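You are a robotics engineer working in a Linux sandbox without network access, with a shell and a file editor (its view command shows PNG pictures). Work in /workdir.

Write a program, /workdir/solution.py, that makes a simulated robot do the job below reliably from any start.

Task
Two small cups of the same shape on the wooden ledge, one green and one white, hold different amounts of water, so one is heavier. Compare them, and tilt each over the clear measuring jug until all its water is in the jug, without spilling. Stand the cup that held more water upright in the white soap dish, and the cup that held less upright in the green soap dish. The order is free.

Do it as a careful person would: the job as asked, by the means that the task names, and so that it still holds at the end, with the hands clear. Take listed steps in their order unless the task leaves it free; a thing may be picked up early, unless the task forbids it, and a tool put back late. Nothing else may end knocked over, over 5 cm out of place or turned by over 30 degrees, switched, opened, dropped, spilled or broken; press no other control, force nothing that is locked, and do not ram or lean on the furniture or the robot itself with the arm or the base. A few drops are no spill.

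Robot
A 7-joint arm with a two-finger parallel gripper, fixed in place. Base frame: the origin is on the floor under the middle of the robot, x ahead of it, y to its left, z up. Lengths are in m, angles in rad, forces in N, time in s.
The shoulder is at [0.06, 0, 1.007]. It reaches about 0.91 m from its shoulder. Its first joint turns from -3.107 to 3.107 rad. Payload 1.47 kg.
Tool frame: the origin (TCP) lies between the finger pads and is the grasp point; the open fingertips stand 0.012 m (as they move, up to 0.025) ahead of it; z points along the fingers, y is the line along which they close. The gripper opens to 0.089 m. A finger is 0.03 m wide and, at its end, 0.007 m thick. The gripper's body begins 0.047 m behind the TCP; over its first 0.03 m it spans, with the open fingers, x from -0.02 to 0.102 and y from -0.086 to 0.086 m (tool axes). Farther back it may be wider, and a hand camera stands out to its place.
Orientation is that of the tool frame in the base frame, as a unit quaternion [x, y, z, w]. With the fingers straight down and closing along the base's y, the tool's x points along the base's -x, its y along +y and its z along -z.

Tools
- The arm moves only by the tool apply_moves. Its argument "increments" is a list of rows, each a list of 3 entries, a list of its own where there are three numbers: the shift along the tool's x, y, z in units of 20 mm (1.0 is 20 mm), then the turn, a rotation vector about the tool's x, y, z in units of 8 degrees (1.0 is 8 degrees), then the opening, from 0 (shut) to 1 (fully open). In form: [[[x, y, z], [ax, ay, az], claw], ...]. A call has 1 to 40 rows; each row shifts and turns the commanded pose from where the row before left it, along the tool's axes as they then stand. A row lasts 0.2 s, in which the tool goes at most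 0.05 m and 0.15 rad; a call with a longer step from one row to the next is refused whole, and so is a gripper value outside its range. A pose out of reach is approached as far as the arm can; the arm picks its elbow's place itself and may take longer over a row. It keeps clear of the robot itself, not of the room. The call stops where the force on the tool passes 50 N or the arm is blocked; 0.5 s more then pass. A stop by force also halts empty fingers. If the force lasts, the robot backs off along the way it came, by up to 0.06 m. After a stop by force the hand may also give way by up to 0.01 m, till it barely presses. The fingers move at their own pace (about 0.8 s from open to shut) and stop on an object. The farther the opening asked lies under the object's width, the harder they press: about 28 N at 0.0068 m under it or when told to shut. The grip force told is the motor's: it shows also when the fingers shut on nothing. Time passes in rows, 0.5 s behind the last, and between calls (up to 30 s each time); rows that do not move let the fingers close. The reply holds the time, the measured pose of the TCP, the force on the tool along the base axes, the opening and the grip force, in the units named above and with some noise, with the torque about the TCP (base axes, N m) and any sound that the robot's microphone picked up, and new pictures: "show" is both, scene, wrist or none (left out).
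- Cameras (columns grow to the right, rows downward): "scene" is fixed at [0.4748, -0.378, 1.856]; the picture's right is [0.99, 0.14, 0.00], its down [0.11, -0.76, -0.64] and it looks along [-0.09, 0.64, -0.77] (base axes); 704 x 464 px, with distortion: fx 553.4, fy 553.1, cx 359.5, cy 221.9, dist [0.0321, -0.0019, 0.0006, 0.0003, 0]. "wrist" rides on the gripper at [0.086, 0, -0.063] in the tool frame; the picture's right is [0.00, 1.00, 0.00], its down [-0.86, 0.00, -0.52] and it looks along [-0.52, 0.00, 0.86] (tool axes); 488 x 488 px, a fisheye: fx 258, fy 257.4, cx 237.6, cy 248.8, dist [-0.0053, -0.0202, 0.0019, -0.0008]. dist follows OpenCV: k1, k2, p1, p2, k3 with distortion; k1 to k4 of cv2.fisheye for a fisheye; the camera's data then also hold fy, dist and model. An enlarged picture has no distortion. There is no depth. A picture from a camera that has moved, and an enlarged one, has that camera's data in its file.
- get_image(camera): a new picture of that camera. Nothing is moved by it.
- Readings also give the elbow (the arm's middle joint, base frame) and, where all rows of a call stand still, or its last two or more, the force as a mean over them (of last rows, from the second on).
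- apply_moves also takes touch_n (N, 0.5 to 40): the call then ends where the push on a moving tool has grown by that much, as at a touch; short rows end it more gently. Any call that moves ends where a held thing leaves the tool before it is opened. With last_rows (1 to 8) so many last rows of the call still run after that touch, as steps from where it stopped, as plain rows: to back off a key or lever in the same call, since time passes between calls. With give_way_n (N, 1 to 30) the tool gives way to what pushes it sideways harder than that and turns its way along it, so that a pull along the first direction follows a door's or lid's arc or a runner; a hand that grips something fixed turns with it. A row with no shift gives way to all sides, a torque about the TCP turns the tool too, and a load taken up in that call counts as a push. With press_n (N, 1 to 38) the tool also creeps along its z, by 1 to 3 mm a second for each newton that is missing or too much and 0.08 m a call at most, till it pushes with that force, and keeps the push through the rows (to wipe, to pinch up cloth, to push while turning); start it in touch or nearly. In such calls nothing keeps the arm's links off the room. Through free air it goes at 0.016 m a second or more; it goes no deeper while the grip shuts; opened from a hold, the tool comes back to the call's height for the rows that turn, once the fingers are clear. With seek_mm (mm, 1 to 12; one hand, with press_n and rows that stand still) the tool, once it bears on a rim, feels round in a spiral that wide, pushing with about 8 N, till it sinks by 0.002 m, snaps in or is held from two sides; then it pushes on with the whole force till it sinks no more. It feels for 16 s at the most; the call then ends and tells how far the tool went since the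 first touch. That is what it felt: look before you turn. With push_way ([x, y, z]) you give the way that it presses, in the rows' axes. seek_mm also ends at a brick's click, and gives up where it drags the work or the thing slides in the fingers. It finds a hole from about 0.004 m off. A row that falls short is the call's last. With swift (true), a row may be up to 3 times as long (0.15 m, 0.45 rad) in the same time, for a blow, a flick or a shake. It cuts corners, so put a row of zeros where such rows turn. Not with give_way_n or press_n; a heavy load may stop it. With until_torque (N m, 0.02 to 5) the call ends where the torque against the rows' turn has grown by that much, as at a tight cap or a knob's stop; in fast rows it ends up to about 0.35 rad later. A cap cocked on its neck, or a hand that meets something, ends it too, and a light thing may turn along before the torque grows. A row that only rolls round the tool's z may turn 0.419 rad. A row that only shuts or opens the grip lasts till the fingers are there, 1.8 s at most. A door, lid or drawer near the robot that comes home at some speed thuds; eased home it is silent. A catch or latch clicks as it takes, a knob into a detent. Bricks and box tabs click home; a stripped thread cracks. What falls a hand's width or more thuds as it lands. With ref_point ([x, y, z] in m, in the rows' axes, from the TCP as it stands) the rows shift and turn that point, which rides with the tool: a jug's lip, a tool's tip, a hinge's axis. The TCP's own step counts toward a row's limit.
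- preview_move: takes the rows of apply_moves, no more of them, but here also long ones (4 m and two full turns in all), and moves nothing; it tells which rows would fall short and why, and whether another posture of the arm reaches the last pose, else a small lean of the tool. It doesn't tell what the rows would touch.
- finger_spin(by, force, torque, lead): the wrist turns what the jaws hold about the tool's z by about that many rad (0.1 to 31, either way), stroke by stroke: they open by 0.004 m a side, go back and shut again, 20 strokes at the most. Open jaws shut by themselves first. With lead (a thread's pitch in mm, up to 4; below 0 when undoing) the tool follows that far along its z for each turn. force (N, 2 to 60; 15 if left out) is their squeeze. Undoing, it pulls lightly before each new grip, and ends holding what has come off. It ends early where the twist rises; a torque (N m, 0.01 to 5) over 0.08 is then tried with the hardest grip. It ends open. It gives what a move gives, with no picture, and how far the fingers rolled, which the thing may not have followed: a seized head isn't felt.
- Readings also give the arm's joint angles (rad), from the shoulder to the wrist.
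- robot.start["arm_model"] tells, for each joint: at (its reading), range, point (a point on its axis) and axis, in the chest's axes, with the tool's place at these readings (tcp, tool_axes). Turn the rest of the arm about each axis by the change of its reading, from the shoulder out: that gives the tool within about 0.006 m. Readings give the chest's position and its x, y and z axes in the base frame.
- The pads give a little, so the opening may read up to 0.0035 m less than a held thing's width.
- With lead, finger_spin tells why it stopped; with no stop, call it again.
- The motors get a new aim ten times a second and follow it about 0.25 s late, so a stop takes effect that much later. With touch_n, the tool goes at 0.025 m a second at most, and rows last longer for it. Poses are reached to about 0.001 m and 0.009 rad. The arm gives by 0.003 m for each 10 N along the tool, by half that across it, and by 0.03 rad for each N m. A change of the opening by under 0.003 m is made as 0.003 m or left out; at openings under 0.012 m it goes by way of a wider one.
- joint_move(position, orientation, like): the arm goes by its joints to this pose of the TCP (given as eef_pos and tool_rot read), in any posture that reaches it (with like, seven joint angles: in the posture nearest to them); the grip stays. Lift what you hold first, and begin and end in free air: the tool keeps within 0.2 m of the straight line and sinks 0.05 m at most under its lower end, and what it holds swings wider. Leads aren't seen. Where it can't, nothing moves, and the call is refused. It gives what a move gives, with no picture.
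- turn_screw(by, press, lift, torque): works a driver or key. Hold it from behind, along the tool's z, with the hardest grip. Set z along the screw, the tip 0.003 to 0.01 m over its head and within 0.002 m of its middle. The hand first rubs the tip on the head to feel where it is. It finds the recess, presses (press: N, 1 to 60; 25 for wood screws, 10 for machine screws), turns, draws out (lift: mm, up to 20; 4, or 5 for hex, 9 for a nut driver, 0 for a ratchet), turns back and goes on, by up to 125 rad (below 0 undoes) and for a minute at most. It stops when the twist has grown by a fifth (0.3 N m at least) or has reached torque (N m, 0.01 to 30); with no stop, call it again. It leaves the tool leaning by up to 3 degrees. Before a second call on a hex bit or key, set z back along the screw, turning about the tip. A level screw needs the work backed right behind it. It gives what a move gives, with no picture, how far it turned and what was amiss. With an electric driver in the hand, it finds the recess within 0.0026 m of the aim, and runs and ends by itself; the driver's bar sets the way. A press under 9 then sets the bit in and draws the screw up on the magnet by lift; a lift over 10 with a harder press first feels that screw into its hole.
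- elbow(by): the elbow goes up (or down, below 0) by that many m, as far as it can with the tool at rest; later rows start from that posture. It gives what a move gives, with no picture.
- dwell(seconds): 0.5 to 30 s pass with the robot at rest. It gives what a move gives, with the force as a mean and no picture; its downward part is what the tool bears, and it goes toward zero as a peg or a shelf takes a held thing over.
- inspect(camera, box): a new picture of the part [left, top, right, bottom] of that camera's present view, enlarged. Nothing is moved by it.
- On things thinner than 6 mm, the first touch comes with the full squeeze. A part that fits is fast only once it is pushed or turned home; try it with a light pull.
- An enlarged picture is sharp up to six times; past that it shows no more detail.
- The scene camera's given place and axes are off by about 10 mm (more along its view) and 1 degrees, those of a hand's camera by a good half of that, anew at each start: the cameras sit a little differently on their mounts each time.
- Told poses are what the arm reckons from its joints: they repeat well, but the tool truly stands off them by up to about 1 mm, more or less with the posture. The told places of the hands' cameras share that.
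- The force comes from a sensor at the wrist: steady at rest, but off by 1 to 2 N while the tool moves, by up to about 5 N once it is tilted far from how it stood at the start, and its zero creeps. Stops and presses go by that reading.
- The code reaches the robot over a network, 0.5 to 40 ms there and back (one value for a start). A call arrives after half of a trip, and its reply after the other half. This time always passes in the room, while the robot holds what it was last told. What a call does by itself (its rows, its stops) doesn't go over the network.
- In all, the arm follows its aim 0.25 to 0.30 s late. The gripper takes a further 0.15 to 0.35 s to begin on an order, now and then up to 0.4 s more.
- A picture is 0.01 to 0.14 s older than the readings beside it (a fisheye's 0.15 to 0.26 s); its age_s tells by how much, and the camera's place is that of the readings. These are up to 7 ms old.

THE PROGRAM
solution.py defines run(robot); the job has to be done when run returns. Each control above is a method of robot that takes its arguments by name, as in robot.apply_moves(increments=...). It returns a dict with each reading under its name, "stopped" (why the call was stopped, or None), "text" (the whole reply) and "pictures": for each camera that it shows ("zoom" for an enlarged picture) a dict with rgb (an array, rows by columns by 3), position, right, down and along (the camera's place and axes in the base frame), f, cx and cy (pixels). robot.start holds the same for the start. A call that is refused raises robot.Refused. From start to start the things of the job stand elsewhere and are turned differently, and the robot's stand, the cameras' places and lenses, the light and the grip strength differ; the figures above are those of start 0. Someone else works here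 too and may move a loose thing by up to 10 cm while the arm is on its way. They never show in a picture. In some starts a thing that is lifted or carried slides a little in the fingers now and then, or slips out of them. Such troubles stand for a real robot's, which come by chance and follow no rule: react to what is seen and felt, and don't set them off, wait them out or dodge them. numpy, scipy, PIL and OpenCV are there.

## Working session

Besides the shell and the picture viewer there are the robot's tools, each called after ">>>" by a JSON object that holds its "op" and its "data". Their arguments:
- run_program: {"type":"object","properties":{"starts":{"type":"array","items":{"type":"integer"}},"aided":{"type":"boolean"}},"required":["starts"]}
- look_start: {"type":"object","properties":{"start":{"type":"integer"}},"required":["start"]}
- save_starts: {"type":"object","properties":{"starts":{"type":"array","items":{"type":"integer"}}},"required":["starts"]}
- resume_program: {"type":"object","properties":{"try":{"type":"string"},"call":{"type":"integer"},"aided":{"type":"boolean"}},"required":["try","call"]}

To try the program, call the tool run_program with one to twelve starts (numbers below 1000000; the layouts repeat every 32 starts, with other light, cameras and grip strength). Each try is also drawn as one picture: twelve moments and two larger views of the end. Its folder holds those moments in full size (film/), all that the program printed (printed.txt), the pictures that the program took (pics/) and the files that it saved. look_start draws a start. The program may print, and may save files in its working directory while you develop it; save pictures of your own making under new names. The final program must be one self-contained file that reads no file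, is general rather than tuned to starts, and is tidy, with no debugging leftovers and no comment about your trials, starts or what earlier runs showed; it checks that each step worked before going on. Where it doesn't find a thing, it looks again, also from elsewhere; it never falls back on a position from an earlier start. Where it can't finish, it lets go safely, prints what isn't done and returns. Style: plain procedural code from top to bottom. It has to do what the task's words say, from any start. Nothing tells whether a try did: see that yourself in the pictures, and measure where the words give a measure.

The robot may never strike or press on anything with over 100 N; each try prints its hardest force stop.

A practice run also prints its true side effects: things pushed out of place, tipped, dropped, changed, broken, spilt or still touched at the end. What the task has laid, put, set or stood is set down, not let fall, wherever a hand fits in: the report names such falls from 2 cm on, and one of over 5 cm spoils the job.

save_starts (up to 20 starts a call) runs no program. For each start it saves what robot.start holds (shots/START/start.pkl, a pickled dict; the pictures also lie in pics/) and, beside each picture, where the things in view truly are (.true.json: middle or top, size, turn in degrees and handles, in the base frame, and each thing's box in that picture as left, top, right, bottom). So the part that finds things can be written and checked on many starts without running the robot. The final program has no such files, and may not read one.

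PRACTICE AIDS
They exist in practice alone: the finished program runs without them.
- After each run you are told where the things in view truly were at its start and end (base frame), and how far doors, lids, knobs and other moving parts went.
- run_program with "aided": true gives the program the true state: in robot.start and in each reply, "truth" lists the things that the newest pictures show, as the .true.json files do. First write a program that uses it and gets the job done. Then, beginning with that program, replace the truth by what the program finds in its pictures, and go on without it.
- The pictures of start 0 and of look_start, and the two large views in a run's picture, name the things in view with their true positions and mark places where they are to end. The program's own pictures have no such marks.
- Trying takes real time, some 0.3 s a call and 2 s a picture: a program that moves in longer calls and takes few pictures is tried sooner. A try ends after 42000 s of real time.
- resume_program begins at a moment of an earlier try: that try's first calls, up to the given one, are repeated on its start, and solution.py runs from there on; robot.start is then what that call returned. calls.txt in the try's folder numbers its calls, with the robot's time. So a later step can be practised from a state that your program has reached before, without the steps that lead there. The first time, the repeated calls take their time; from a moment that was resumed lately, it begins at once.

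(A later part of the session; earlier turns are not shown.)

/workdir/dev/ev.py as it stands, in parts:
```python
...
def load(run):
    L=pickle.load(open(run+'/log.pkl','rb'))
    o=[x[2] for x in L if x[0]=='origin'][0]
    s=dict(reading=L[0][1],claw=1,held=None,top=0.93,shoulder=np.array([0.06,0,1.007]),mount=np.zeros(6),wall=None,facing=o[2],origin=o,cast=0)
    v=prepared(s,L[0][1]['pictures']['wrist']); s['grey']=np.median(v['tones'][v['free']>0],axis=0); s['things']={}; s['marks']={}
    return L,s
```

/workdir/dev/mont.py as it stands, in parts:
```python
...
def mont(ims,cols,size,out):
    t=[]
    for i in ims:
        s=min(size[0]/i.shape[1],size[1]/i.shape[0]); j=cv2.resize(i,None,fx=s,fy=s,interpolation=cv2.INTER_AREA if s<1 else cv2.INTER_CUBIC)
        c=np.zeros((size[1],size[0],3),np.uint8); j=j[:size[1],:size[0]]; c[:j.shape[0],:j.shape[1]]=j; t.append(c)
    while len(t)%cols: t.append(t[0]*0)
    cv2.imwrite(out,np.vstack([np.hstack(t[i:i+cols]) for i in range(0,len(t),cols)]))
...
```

>>> {"op": "run_program", "data": {"starts": [0,2,3,5,6,7,12,15]}}

```text
start 0: the program ran to its end; ended at 231 s after 89 calls; force stops 0; side effects: none; picture: runs/013_start0/film.png
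truly, at the start (base frame, m): candle cup middle [0.53, 0.132, 0.956], turned 104.0 degrees; measuring jug middle [0.45, 0.268, 1.002], turned -147.0 degrees; soap dish middle [0.643, 0.064, 0.941], turned 45.0 degrees; candle cup middle [0.368, 0.384, 0.956], turned 162.0 degrees; soap dish middle [0.275, 0.472, 0.941], turned 161.0 degrees; toilet roll middle [0.127, 0.52, 1.172], turned -25.0 degrees; toilet roll middle [0.13, 0.547, 1.075], turned 25.0 degrees; air freshener can middle [0.219, 0.593, 1.075], turned 105.0 degrees
truly, at the end (base frame, m): candle cup middle [0.644, 0.062, 0.96], turned 64.0 degrees; measuring jug middle [0.45, 0.268, 1.002], turned -147.0 degrees; soap dish middle [0.643, 0.064, 0.941], turned 45.0 degrees; candle cup middle [0.275, 0.471, 0.96], turned -138.0 degrees; soap dish middle [0.275, 0.472, 0.941], turned 161.0 degrees; toilet roll middle [0.127, 0.52, 1.172], turned -25.0 degrees; toilet roll middle [0.13, 0.547, 1.075], turned 25.0 degrees; air freshener can middle [0.219, 0.593, 1.075], turned 105.0 degrees; toilet roll middle [0.117, 0.552, 0.978], turned -15.0 degrees; tall pillar candle middle [0.137, 0.667, 1.025], turned 45.0 degrees
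green cup: 26 mm of water, white cup: 12 mm of water
The green cup is emptied into the jug and stands in the white dish.
The white cup is emptied into the jug and stands in the green dish.

start 2: the program ran to its end; ended at 233 s after 92 calls; force stops 0; side effects: none; picture: runs/013_start2/film.png
truly, at the start (base frame, m): candle cup middle [0.506, 0.079, 0.956], turned 31.0 degrees; measuring jug middle [0.422, 0.195, 1.002], turned 31.0 degrees; soap dish middle [0.595, 0.041, 0.941], turned 45.0 degrees; candle cup middle [0.301, 0.259, 0.956], turned -134.0 degrees; soap dish middle [0.252, 0.458, 0.941], turned -73.0 degrees
truly, at the end (base frame, m): candle cup middle [0.594, 0.041, 0.96], turned -9.0 degrees; measuring jug middle [0.422, 0.195, 1.002], turned 31.0 degrees; soap dish middle [0.595, 0.041, 0.941], turned 45.0 degrees; candle cup middle [0.249, 0.456, 0.96], turned -58.0 degrees; soap dish middle [0.252, 0.458, 0.941], turned -73.0 degrees; toilet roll middle [0.079, 0.497, 1.172], turned -25.0 degrees; air freshener can middle [0.171, 0.571, 1.075], turned 105.0 degrees; toilet roll middle [0.081, 0.524, 1.075], turned 25.0 degrees; toilet roll middle [0.069, 0.53, 0.978], turned -15.0 degrees; tall pillar candle middle [0.089, 0.644, 1.025], turned 45.0 degrees
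green cup: 28 mm of water, white cup: 15 mm of water
The green cup is emptied into the jug and stands in the white dish.
The white cup is emptied into the jug and stands in the green dish.

start 3: the program ran to its end; ended at 239 s after 92 calls; force stops 0; side effects: none; picture: runs/013_start3/film.png
truly, at the start (base frame, m): candle cup middle [0.588, 0.201, 0.956], turned -157.0 degrees; measuring jug middle [0.456, 0.265, 1.002], turned 135.0 degrees; soap dish middle [0.643, 0.064, 0.941], turned 45.0 degrees; candle cup middle [0.365, 0.372, 0.956], turned -151.0 degrees; soap dish middle [0.21, 0.412, 0.941], turned 132.0 degrees
truly, at the end (base frame, m): candle cup middle [0.646, 0.062, 0.96], turned 119.0 degrees; measuring jug middle [0.456, 0.265, 1.002], turned 135.0 degrees; soap dish middle [0.643, 0.064, 0.941], turned 45.0 degrees; candle cup middle [0.212, 0.411, 0.96], turned -54.0 degrees; soap dish middle [0.21, 0.412, 0.941], turned 132.0 degrees; toilet roll middle [0.127, 0.52, 1.172], turned -25.0 degrees; toilet roll middle [0.13, 0.547, 1.075], turned 25.0 degrees; air freshener can middle [0.219, 0.593, 1.075], turned 105.0 degrees; toilet roll middle [0.117, 0.552, 0.978], turned -15.0 degrees
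green cup: 30 mm of water, white cup: 14 mm of water
The green cup is emptied into the jug and stands in the white dish.
The white cup is emptied into the jug and stands in the green dish.

start 5: the program ran to its end; ended at 241 s after 91 calls; force stops 0; side effects: none; picture: runs/013_start5/film.png
truly, at the start (base frame, m): candle cup middle [0.415, -0.379, 0.956], turned -124.0 degrees; measuring jug middle [0.486, -0.252, 1.002], turned 153.0 degrees; soap dish middle [0.29, -0.438, 0.941], turned 105.0 degrees; candle cup middle [0.654, -0.167, 0.956], turned 153.0 degrees; soap dish middle [0.647, -0.013, 0.941], turned 126.0 degrees; toilet roll middle [0.732, 0.086, 1.172], turned -115.0 degrees
truly, at the end (base frame, m): candle cup middle [0.29, -0.435, 0.96], turned -154.0 degrees; measuring jug middle [0.486, -0.252, 1.002], turned 153.0 degrees; soap dish middle [0.291, -0.438, 0.941], turned 104.0 degrees; candle cup middle [0.646, -0.014, 0.96], turned -140.0 degrees; soap dish middle [0.647, -0.013, 0.941], turned 126.0 degrees; toilet roll middle [0.732, 0.086, 1.172], turned -115.0 degrees; toilet roll middle [0.759, 0.083, 1.075], turned -65.0 degrees; air freshener can middle [0.805, -0.006, 1.075], turned 15.0 degrees; toilet roll middle [0.764, 0.096, 0.978], turned -105.0 degrees; tall pillar candle middle [0.879, 0.076, 1.025], turned -45.0 degrees
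green cup: 28 mm of water, white cup: 18 mm of water
The green cup is emptied into the jug and stands in the white dish.
The white cup is emptied into the jug and stands in the green dish.

start 6: the program ran to its end; ended at 260 s after 109 calls; force stops 0; side effects: something was spilt; picture: runs/013_start6/film.png
truly, at the start (base frame, m): candle cup middle [0.56, 0.153, 0.956], turned -141.0 degrees; measuring jug middle [0.514, 0.308, 1.002], turned 141.0 degrees; soap dish middle [0.639, 0.09, 0.941], turned 48.0 degrees; candle cup middle [0.427, 0.431, 0.956], turned -34.0 degrees; soap dish middle [0.283, 0.472, 0.941], turned -142.0 degrees; toilet roll middle [0.162, 0.555, 1.172], turned -25.0 degrees; toilet roll middle [0.165, 0.582, 1.075], turned 25.0 degrees; white hand towel middle [-0.057, 0.685, 1.317], its own corners [[-0.102, 0.633, 1.156], [-0.083, 0.641, 0.986], [-0.11, 0.764, 1.305], [-0.052, 0.685, 1.695]], 10% lying open; air freshener can middle [0.254, 0.629, 1.075], turned 105.0 degrees
truly, at the end (base frame, m): candle cup middle [0.638, 0.09, 0.96], turned -158.0 degrees; measuring jug middle [0.514, 0.308, 1.002], turned 141.0 degrees; soap dish middle [0.639, 0.09, 0.941], turned 48.0 degrees; candle cup middle [0.282, 0.471, 0.96], turned 13.0 degrees; soap dish middle [0.283, 0.472, 0.941], turned -142.0 degrees
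green cup: 30 mm of water, white cup: 12 mm of water
The green cup is no longer in the fingers.
The green cup is emptied into the jug and stands in the white dish.
The white cup is emptied into the jug and stands in the green dish.

start 7: the program ran to its end; ended at 237 s after 93 calls; force stops 0; side effects: none; picture: runs/013_start7/film.png
truly, at the start (base frame, m): candle cup middle [0.605, 0.191, 0.956], turned -93.0 degrees; measuring jug middle [0.457, 0.247, 1.002], turned 67.0 degrees; soap dish middle [0.639, 0.06, 0.941], turned 68.0 degrees; candle cup middle [0.304, 0.361, 0.956], turned -6.0 degrees; soap dish middle [0.274, 0.483, 0.941], turned -150.0 degrees; toilet roll middle [0.117, 0.529, 1.172], turned -25.0 degrees
truly, at the end (base frame, m): candle cup middle [0.638, 0.058, 0.96], turned -153.0 degrees; measuring jug middle [0.457, 0.247, 1.002], turned 67.0 degrees; soap dish middle [0.639, 0.06, 0.941], turned 68.0 degrees; candle cup middle [0.274, 0.481, 0.96], turned 15.0 degrees; soap dish middle [0.274, 0.483, 0.941], turned -150.0 degrees; toilet roll middle [0.117, 0.529, 1.172], turned -25.0 degrees; air freshener can middle [0.209, 0.602, 1.075], turned 105.0 degrees; toilet roll middle [0.12, 0.556, 1.075], turned 25.0 degrees; toilet roll middle [0.108, 0.561, 0.978], turned -15.0 degrees; tall pillar candle middle [0.127, 0.676, 1.025], turned 45.0 degrees
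green cup: 31 mm of water, white cup: 12 mm of water
The green cup is emptied into the jug and stands in the white dish.
The white cup is emptied into the jug and stands in the green dish.

start 12: the program ran to its end; ended at 234 s after 89 calls; force stops 0; side effects: none; picture: runs/013_start12/film.png
truly, at the start (base frame, m): candle cup middle [0.198, -0.545, 0.956], turned 15.0 degrees; measuring jug middle [0.279, -0.411, 1.002], turned 157.0 degrees; soap dish middle [0.143, -0.636, 0.941], turned -51.0 degrees; candle cup middle [0.459, -0.354, 0.956], turned 132.0 degrees; soap dish middle [0.499, -0.212, 0.941], turned 146.0 degrees
truly, at the end (base frame, m): candle cup middle [0.141, -0.638, 0.96], turned -17.0 degrees; measuring jug middle [0.279, -0.411, 1.002], turned 157.0 degrees; soap dish middle [0.143, -0.636, 0.941], turned -51.0 degrees; candle cup middle [0.496, -0.214, 0.96], turned -164.0 degrees; soap dish middle [0.499, -0.212, 0.941], turned 146.0 degrees; toilet roll middle [0.549, -0.085, 1.172], turned -115.0 degrees; toilet roll middle [0.576, -0.087, 1.075], turned -65.0 degrees; air freshener can middle [0.622, -0.177, 1.075], turned 15.0 degrees; toilet roll middle [0.581, -0.075, 0.978], turned -105.0 degrees; tall pillar candle middle [0.696, -0.094, 1.025], turned -45.0 degrees
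green cup: 29 mm of water, white cup: 17 mm of water
The green cup is emptied into the jug and stands in the white dish.
The white cup is emptied into the jug and stands in the green dish.

start 15: the program ran to its end; ended at 229 s after 89 calls; force stops 0; side effects: none; picture: runs/013_start15/film.png
truly, at the start (base frame, m): candle cup middle [0.664, 0.278, 0.956], turned -169.0 degrees; measuring jug middle [0.513, 0.348, 1.002], turned 47.0 degrees; soap dish middle [0.746, 0.17, 0.941], turned 71.0 degrees; candle cup middle [0.465, 0.496, 0.956], turned 92.0 degrees; soap dish middle [0.303, 0.515, 0.941], turned -169.0 degrees; toilet roll middle [0.186, 0.602, 1.172], turned -25.0 degrees; white hand towel middle [-0.022, 0.721, 1.317], its own corners [[-0.066, 0.668, 1.156], [-0.047, 0.676, 0.986], [-0.074, 0.799, 1.305], [-0.016, 0.721, 1.695]], 10% lying open; toilet roll middle [0.189, 0.629, 1.075], turned 25.0 degrees
truly, at the end (base frame, m): candle cup middle [0.747, 0.168, 0.96], turned 173.0 degrees; measuring jug middle [0.513, 0.348, 1.002], turned 47.0 degrees; soap dish middle [0.746, 0.17, 0.941], turned 71.0 degrees; candle cup middle [0.304, 0.515, 0.96], turned 108.0 degrees; soap dish middle [0.303, 0.515, 0.941], turned -169.0 degrees; toilet roll middle [0.186, 0.602, 1.172], turned -25.0 degrees; toilet roll middle [0.189, 0.629, 1.075], turned 25.0 degrees; air freshener can middle [0.278, 0.675, 1.075], turned 105.0 degrees; toilet roll middle [0.176, 0.634, 0.978], turned -15.0 degrees; tall pillar candle middle [0.196, 0.749, 1.025], turned 45.0 degrees
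green cup: 26 mm of water, white cup: 16 mm of water
The green cup is emptied into the jug and stands in the white dish.
The white cup is emptied into the jug and stands in the green dish.
```

```bash
cd /workdir; python3 dev/sum.py 013
```

```text
013_start0 fits {'cup': 0.72, 'jug': 0.68, 'dish': 0.86} rim 0.6244 gaps [0.025, 0.021] pitch 44 44 45 45 45 45 45 45 depth 12 12 -0 -0 26 26 -1 -1 touch 11.9 11.6 unw 0
013_start2 fits {'cup': 0.79, 'jug': 0.7, 'dish': 0.83} rim 0.6001 gaps [0.027, 0.02] pitch 44 44 44 45 45 44 44 44 depth 15 16 -0 -0 28 28 -1 -1 touch 11.1 11.5 unw 2
013_start3 fits {'cup': 0.8, 'jug': 0.73, 'dish': 0.83} rim 0.5466 gaps [0.004, 0.01] pitch 46 46 46 47 45 47 54 54 depth 14 14 0 0 30 30 0 0 touch 12.6 12. unw 2
013_start5 fits {'cup': 0.65, 'jug': 0.79, 'dish': 0.84} rim 0.5219 gaps [-0.001, 0.016] pitch 43 44 44 44 45 45 45 45 depth 18 17 -0 -0 28 28 -1 -1 touch 11.6 11.7 unw 1
013_start6 fits {'cup': 0.73, 'jug': 0.81, 'dish': 0.85} rim 0.5101 gaps [0.01, 0.012] pitch 44 45 46 47 46 46 48 48 depth 13 12 -0 -1 30 29 -0 0 touch 11.4 11. unw 0
      SHORT 164.2 [  0.2   0.6 -84.7] stopped in row 10: the held thing left the tool; the commanded pose is now the measured on 0.0445 [-0.4, -0.4, 1.7]
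      < pick_up  False
013_start7 fits {'cup': 0.75, 'jug': 0.72, 'dish': 0.84} rim 0.5147 gaps [0.011, 0.015] pitch 44 44 46 46 47 47 49 48 depth 12 12 -0 -0 30 30 None 2 touch 11.2 12.5 unw 1
013_start12 fits {'cup': 0.66, 'jug': 0.58, 'dish': 0.77} rim 0.572 gaps [0.006, 0.021] pitch 44 44 45 44 45 44 44 45 depth 17 16 -0 -1 29 29 -1 -1 touch 10.8 11.1 unw 0
013_start15 fits {'cup': 0.75, 'jug': 0.66, 'dish': 0.83} rim 0.6041 gaps [0.002, 0.01] pitch 46 46 46 47 46 45 45 46 depth 16 14 -0 0 26 26 -1 0 touch 12.2 11.7 unw 0
```

```bash
cd /workdir && grep -n -A14 "SHORT 164" runs/013_start6/out.txt | cut -c1-200; sed -n '58,72p' runs/013_start6/calls.txt | cut -c1-200; grep -B3 -A3 SHORT runs/009_start6/out.txt | tail -8 | cut -c1-200; cd dev; python3 - <<'E'
import pickle; from mont import mont
L=pickle.load(open('../runs/013_start6/log.pkl','rb'))
S=[(a,st,p) for a,st,p in L if 150<st['reading']['time']<225]
print([(a[-2:],st['reading']['time']) for a,st,p in S])
mont([p['rgb'][...,::-1] for a,st,p in S[:12]],4,(400,400),'/tmp/m.png')
E
```

```text
62:     SHORT 164.2 [  0.2   0.6 -84.7] stopped in row 10: the held thing left the tool; the commanded pose is now the measured on 0.0445 [-0.4, -0.4, 1.7] 
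63-   < pick_up  False 
64-   > pick_up (green cup) t 166.8
65-     > hover_over (green cup) t 166.8
66-       > find (clear jug,green cup) t 166.8
67-       < find  True  {'green c': '[0.571 0.15  0.   ]', 'white c': '[0.282 0.471 0.   ]', 'green d': '[0.281 0.471 0.67 ]', 'white d': '[0.638 0.09  0.848]', 'clear j': '[0.525 0.298 2.454]'}
68-       < freest_yaw ([0.571 0.15  0.974],0.7854,0.07654,green cup) 0.6152 yaw -10 gaps [0.122 0.04 ]
69-       < still_there ({},green cup) True ([0.571 0.151 0.   ],0.8362,1.0)
70-       < fit_cup ({},[0.571 0.15  0.981]) ([0.57  0.15  0.981],,0.6755) 
71-       < water_depth ({},[0.57  0.15  0.981],) 0.0285 
72-     < hover_over  True mount [ -1.3   0.1  -6.  -16.2  -0.1  16.3] top 0.9283 wall 0.660 facing 45.2
73-     < still_there ({},green cup) True ([0.571 0.151 0.   ],0.7904,0.9036458)
74-       < fit_cup ({},[0.57  0.151 1.158],0.4189,0.0285) ([0.569 0.151 1.148],,0.6907) 
75-       < water_depth ({},[0.569 0.151 1.148],) 0.0295 
76-     < check_grip (green cup) ({},0.0295) held [-2.8  1.4] 46.2
58 155.3 s apply_moves
59 158.3 s apply_moves
60 159.1 s apply_moves
61 160.7 s apply_moves
62 161.9 s apply_moves
63 164.2 s apply_moves
64 166.8 s apply_moves
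65 169.6 s apply_moves
66 170.3 s apply_moves
67 174.4 s apply_moves
68 180.4 s apply_moves
69 181.2 s apply_moves
70 181.2 s inspect
71 182.6 s apply_moves
72 185.6 s apply_moves
PICK white cup -30 [0.013 0.012]
overcup 78.0 [0.428, -0.145, 0.548, 1.92, -0.595, 0.813, 1.035] 0.0764 [-0.4, -1.3, 1.0]
hover 81.0 [0.382, -0.054, 0.585, 2.152, -0.902, 0.586, 1.37] 0.0764 [-0.5, -1.3, 1.3]
at 84.8 [0.38, 0.042, 0.586, 2.19, -1.129, 0.55, 1.587] 0.0764 [-0.3, -1.2, 1.1]
  SHORT 88.4 [-1.000e-04 -7.000e-04 -1.205e-01] stopped in row 8: the held thing left the tool; the commanded pose is now the measured one 0.0445
lifted 89.1 [0.384, -0.063, 0.581, 2.149, -0.883, 0.59, 1.351] 0.0445 [-0.3, -1.1, 1.2]
    MOVED white cup [ 0.427  0.431 -0.593] [ 0.426  0.435 -0.663] [0.426, 0.435, 0.956] 0 89.1
LOST
[(['hover_over', 'look'], 153.8), (['hover_over', 'close_up'], 153.8), (['pick_up', 'look'], 159.1), (['find', 'look'], 170.3), (['hover_over', 'look'], 181.2), (['hover_over', 'close_up'], 181.2), (['pick_up', 'look'], 186.3), (['check_grip', 'look'], 194.5), (['check_grip', 'close_up'], 194.5), (['check_grip', 'look'], 201.1), (['check_grip', 'close_up'], 201.1), (['check_grip', 'look'], 214.9), (['check_grip', 'close_up'], 214.9)]
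```

View /tmp/m.png

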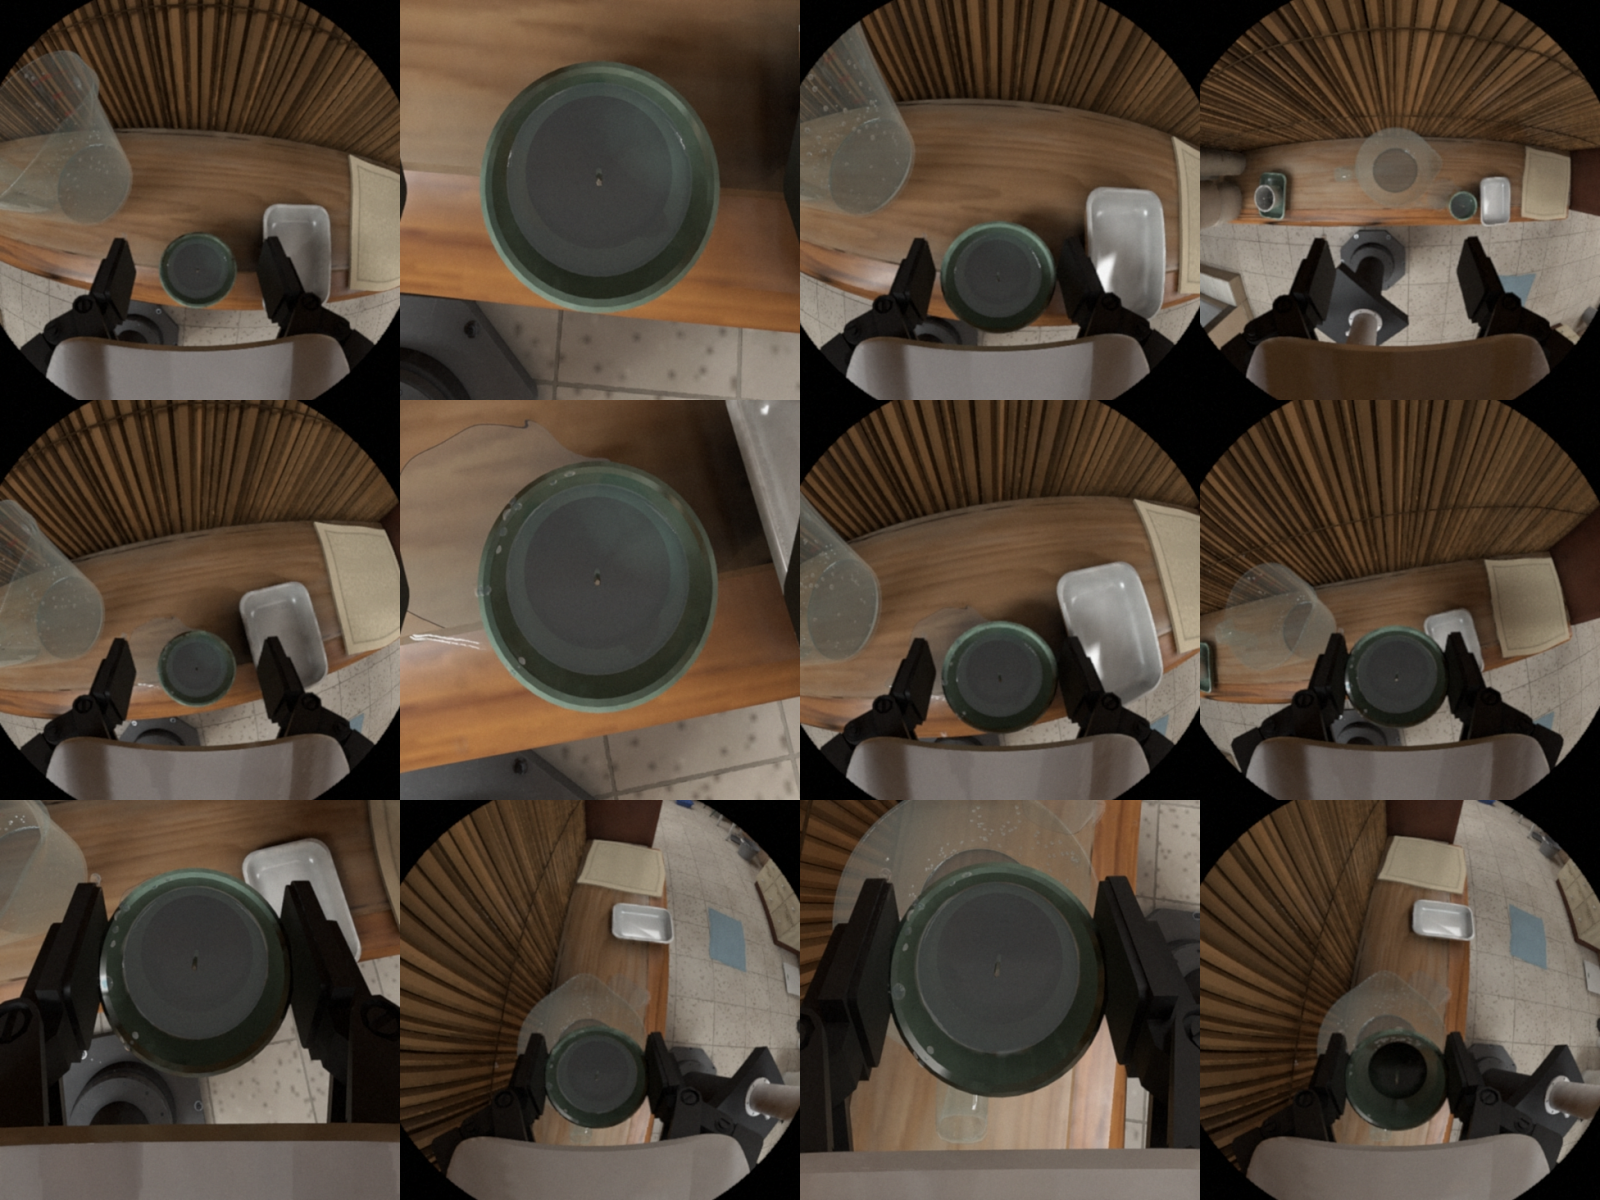

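```bash
cd /workdir && wc -l src/*.py dev/wrap.py && cat src/a_head.py src/b_move.py
```

```text
   98 src/a_head.py
  171 src/b_move.py
  174 src/c_see.py
  197 src/d_find.py
  218 src/e_job.py
   54 dev/wrap.py
  912 total
"""Compare the water in two cups, pour both into the jug and stand each in its soap dish."""
import cv2
import numpy as np
from scipy import ndimage, optimize
from scipy.spatial.transform import Rotation

UP = np.array([0.0, 0.0, 1.0])
DEG = np.pi / 180

# Sizes of the things, in metres.
CUP_R, CUP_H, CUP_MOUTH_R, CUP_FLOOR_R, CUP_DEPTH = 0.0298, 0.053, 0.0267, 0.0226, 0.046
JUG_R, JUG_H, JUG_SPOUT, JUG_HANDLE = 0.0605, 0.145, 0.073, 0.101
DISH_L, DISH_W, DISH_H, DISH_FLOOR = 0.110, 0.079, 0.022, 0.004
LEDGE_H, LEDGE_DEPTH, LEDGE_SLIT = 0.93, 0.2, 0.004

# How a cup is held: fingers slanting down by PITCH, camera on top, TCP just under the rim.
PITCH = 45 * DEG
GRASP_H = 0.046
SPAN = 0.089
OPEN, SHUT, LOOSE = 0.86, 0.5, 0.8

# Heights of the TCP over the ledge, and its least distance from the wall on the way.
SURVEY_H, CARRY_H, HOVER_H = 0.36, 0.225, 0.10
WALL_ROOM = 0.06

CUPS = ("green cup", "white cup")
DISHES = ("green dish", "white dish")
JUG = "clear jug"


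# ---------------------------------------------------------------- geometry

def heading(yaw):
    return np.array([np.cos(yaw), np.sin(yaw), 0.0])


def turned(vector):
    return Rotation.from_rotvec(vector).as_matrix()


def wrapped(angle):
    return (angle + np.pi) % (2 * np.pi) - np.pi


def apart(one, other):
    """The level distance between places."""
    return np.linalg.norm(one[..., :2] - other[..., :2], axis=-1)


def combinations(*ranges):
    return np.stack(np.meshgrid(*ranges), axis=-1).reshape(-1, len(ranges))


def tool_axes(yaw, pitch):
    """The tool's axes when it points towards yaw and down by pitch, with the camera on top."""
    z = heading(yaw) * np.cos(pitch) - UP * np.sin(pitch)
    x = heading(yaw) * np.sin(pitch) + UP * np.cos(pitch)
    return np.column_stack([x, np.cross(z, x), z])


def tool_pose(s):
    reading = s["reading"]
    return np.array(reading["eef_pos"]), Rotation.from_quat(reading["tool_rot"]).as_matrix()


def tool_angles(s, axes):
    """The yaw (within half a turn of the wall's direction) and the pitch of the tool with these axes."""
    yaw = s["facing"] + wrapped(np.arctan2(axes[0, 1], -axes[1, 1]) - s["facing"])
    return np.array([yaw, np.arctan2(-axes[2, 2], axes[2, 0])])


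def bearing(s, point):
    """The direction in which a point lies from the shoulder."""
    return np.arctan2(point[1] - s["shoulder"][1], point[0] - s["shoulder"][0])


def foot(s, name):
    """The point of the ledge under the middle of a thing."""
    return np.array([*s["things"][name][:2], s["top"]])


def row_middle(s):
    return np.mean([foot(s, name) for name in s["things"]], axis=0)


def off_wall(s, place, room):
    """A place, drawn back as far as it takes to leave some room to the wall."""
    ahead = heading(s["facing"])
    return place - max(place @ ahead + room - s["wall"], 0) * ahead


def holding_pose(s, rim, yaw):
    """The tool's pose that has the held cup upright, with the middle of its rim at a point."""
    x, z, pitch = s["held"]
    axes = tool_axes(yaw, pitch)
    return rim - axes @ [x, 0.0, z], axes


# ---------------------------------------------------------------- moving

def follow(s, path, **options):
    """Take the tool through a list of poses; tell whether it got to the last one."""
    for first in range(0, len(path), 40):
        place, axes = tool_pose(s)
        rows = []
        for next_place, next_axes in path[first:first + 40]:
            shift = axes.T @ (next_place - place)
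            turn = Rotation.from_matrix(axes.T @ next_axes).as_rotvec()
            if np.linalg.norm(shift) > 0.049 or np.linalg.norm(turn) > 0.149:
                return False
            rows.append([(shift / 0.02).tolist(), (turn / (8 * DEG)).tolist(), s["claw"]])
            place, axes = next_place, next_axes
        s["reading"] = s["robot"].apply_moves(increments=rows, **options)
        if s["reading"]["stopped"]:
            return False
    place, axes = tool_pose(s)
    return (np.linalg.norm(place - path[-1][0]) < 0.005
            and Rotation.from_matrix(axes.T @ path[-1][1]).magnitude() < 0.04)


def shares(count, eased=True):
    """The shares of a way that are done after each of a little more than so many rows."""
    even = np.linspace(0, 1, int(count) + 3)[1:]
    return (1 - np.cos(np.pi * even)) / 2 if eased else even


def straight(start, end, step, eased=True):
    """Poses along the straight way between two poses, on average a step apart."""
    turn = Rotation.from_matrix(start[1].T @ end[1]).as_rotvec()
    count = max(np.linalg.norm(end[0] - start[0]) / step, np.linalg.norm(turn) / 0.07)
    return [(start[0] + k * (end[0] - start[0]), start[1] @ turned(k * turn)) for k in shares(count, eased)]


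def go(s, place, axes, step=0.015, **options):
    path = straight(tool_pose(s), (place, axes), step, eased="touch_n" not in options)
    return follow(s, path, **options)


def rise(s):
    """Go up to the carrying height; once over the cups, also draw back from the wall."""
    place, axes = tool_pose(s)
    for height, room in ((HOVER_H, 0), (CARRY_H, WALL_ROOM)):
        if place[2] < s["top"] + height - 0.01:
            go(s, off_wall(s, np.array([*place[:2], s["top"] + height]), room), axes, 0.01)


def set_claw(s, claw):
    s["claw"] = claw
    s["reading"] = s["robot"].apply_moves(increments=[[[0, 0, 0], [0, 0, 0], claw]] * 2)


def unwind(s):
    """If the elbow has strayed aside, take up the plain posture again with the tool where it is."""
    place, axes = tool_pose(s)
    ahead = bearing(s, place - 0.247 * axes[:, 2])
    aside = np.cross(UP, heading(ahead)) @ (s["reading"]["elbow"] - s["shoulder"])
    if abs(aside) < 0.13 and abs(wrapped(s["reading"]["joint angles"][0] - ahead)) < 1.2:
        return
    try:
        s["reading"] = s["robot"].joint_move(
            position=place.tolist(), orientation=Rotation.from_matrix(axes).as_quat().tolist(),
            like=[float(ahead), -0.3, 0.0, 1.7, 0.0, 1.3, 0.0])
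    except s["robot"].Refused:
        s["reading"] = s["robot"].elbow(by=0.2)


def travel(s, place, axes):
    """Go to a pose high over the things, the fingers' line level and the wrist on the room's side."""
    for _ in range(2):
        here, axes_here = tool_pose(s)
        angles = tool_angles(s, axes_here)
        swing = tool_angles(s, axes) - angles
        count = max(np.linalg.norm(place - here) / (0.013 if s["laden"] else 0.02), np.linalg.norm(swing) / 0.07)
        arrived = follow(s, [(here + k * (place - here), tool_axes(*angles + k * swing)) for k in shares(count)])
        if s["reading"]["stopped"]:
            return False
        if not s["laden"]:
            unwind(s)
        if arrived:
            return True
    return False


# ---------------------------------------------------------------- keeping clear

def hand_balls(opening):
    """The hand and its camera as balls (x, y, z, radius) in the tool's frame."""
    wide = (opening - 0.058) / 0.031
    pad, tip = opening / 2, 0.022 - 0.010 * wide
    half = [(x, pad + 0.006, tip - back, 0.009) for x in (-0.009, 0.009) for back in (0.007, 0.02, 0.033)]
    half += [(x, pad + 0.013, tip - 0.045, 0.011) for x in (-0.007, 0.007)]
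    half += [(x, 0.058 + 0.013 * wide, -0.038 - 0.013 * wide, 0.012) for x in (-0.005, 0.005)]
    half += [(0, 0.068 + 0.009 * wide, -0.054 - 0.013 * wide, 0.011), (0, 0.056, -0.072, 0.013),
             (0, 0.030, -0.068, 0.027), (0, 0.024, -0.095, 0.031), (0, 0.013, -0.125, 0.037),
             (0.092, 0.005, -0.078, 0.018)]
    middle = [(0, 0, -0.068, 0.027), (-0.04, 0, -0.092, 0.024), (-0.04, 0, -0.112, 0.024),
              (0.06, 0, -0.103, 0.015),
              (0, 0, -0.165, 0.05), (0, 0, -0.21, 0.047), (0, 0, -0.255, 0.052)]
    return np.array(half + [(x, -y, z, r) for x, y, z, r in half] + middle)


def posts(s, but):
    """What stands on the ledge, as upright cylinders (x, y, radius, height)."""
    x, y, yaw = s["things"][JUG]
    out = [(x, y, JUG_R, JUG_H)]
    for reach in (0.014 - JUG_SPOUT, JUG_R + 0.008, JUG_HANDLE - 0.012):
        out.append((x + reach * np.cos(yaw), y + reach * np.sin(yaw), 0.015, JUG_H - 0.008 * (reach > 0)))
    out += [(*s["things"][name][:2], CUP_R, CUP_H + DISH_FLOOR) for name in CUPS if name != but]
    return np.array(out + s["tall"])


def gaps(s, poses, opening, but):
    """The least distances of hand and wrist, over some poses, to the wall and to the things."""
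    balls = hand_balls(opening)
    places, axes = np.array([p for p, _ in poses]), np.array([a for _, a in poses])
    z = axes[:, :, 2]
    back = places - 0.247 * z
    aside = s["shoulder"] + 0.28 * UP - back
    aside -= z * np.sum(aside * z, axis=1, keepdims=True)
    wrists = back + 0.076 * aside / np.linalg.norm(aside, axis=1, keepdims=True)
    middles = places[:, None] + np.einsum("pij,bj->pbi", axes, balls[:, :3])
    middles = np.concatenate([middles, wrists[:, None]], axis=1).reshape(-1, 3)
    radii = np.tile(np.append(balls[:, 3], 0.065), len(poses))
    things = posts(s, but)
    beside = np.linalg.norm(middles[:, None, :2] - things[:, :2], axis=2) - things[:, 2]
    above = middles[:, 2:] - s["top"] - things[:, 3]
    away = np.where((beside > 0) & (above > 0), np.hypot(beside, above), np.maximum(beside, above))
    return np.array([np.min(s["wall"] - middles @ heading(s["facing"]) - radii),
                     np.min(away - radii[:, None])])


def crowding(s, poses, opening, but):
    return np.sum(np.exp(-gaps(s, poses, opening, but) / 0.008))


def freest_yaw(s, place, pitch, opening, but):
    """The hand's heading that leaves most room on the way straight down to a place."""
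    heights = np.linspace(place[2], s["top"] + CARRY_H, 8)
    yaws = s["facing"] + np.arange(-90, 91, 5) * DEG
    costs = [crowding(s, [(np.array([*place[:2], h]), tool_axes(yaw, pitch)) for h in heights], opening, but)
             + 0.02 * wrapped(yaw - bearing(s, place)) ** 2 for yaw in yaws]
    return yaws[np.argmin(costs)]


def pouring_poses(s, plan, tilts):
    """The tool's poses that tilt the held cup about its lip, low over the jug's mouth."""
    towards, skew, inset = plan
    way = heading(towards)
    lip = foot(s, JUG) + JUG_H * UP + 0.016 * way - inset * heading(s["facing"])
    offset, axes = holding_pose(s, -CUP_R * way, towards + skew)
    poses = []
    for tilt in tilts:
        over = np.interp(tilt / DEG, [0, 20, 35, 60, 85, 110], [0.072, 0.048, 0.032, 0.022, 0.022, 0.032])
        tip = turned(np.cross(UP, way) * tilt)
        poses.append((lip + over * UP + tip @ offset, tip @ axes))
    return poses


def freest_pour(s, cup):
    """The way of pouring (direction, skew of the hand, inset from the wall) that leaves most room."""
    plans = [(s["facing"] + side * angle * DEG, -side * skew * DEG, inset)
             for side in (-1, 1) for angle in (70, 80, 90, 100, 110, 120)
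             for skew in (0, 8, 16) for inset in (0.0, 0.007, 0.014)]
    costs = [crowding(s, pouring_poses(s, plan, np.linspace(0, 110, 8) * DEG), 2 * CUP_R, cup)
             + 0.08 * (plan[1] / (16 * DEG)) ** 2 + 0.08 * (plan[2] / 0.014) ** 2
             + 0.005 * abs(plan[0] - tool_angles(s, tool_pose(s)[1])[0]) for plan in plans]
    return plans[np.argmin(costs)]
```

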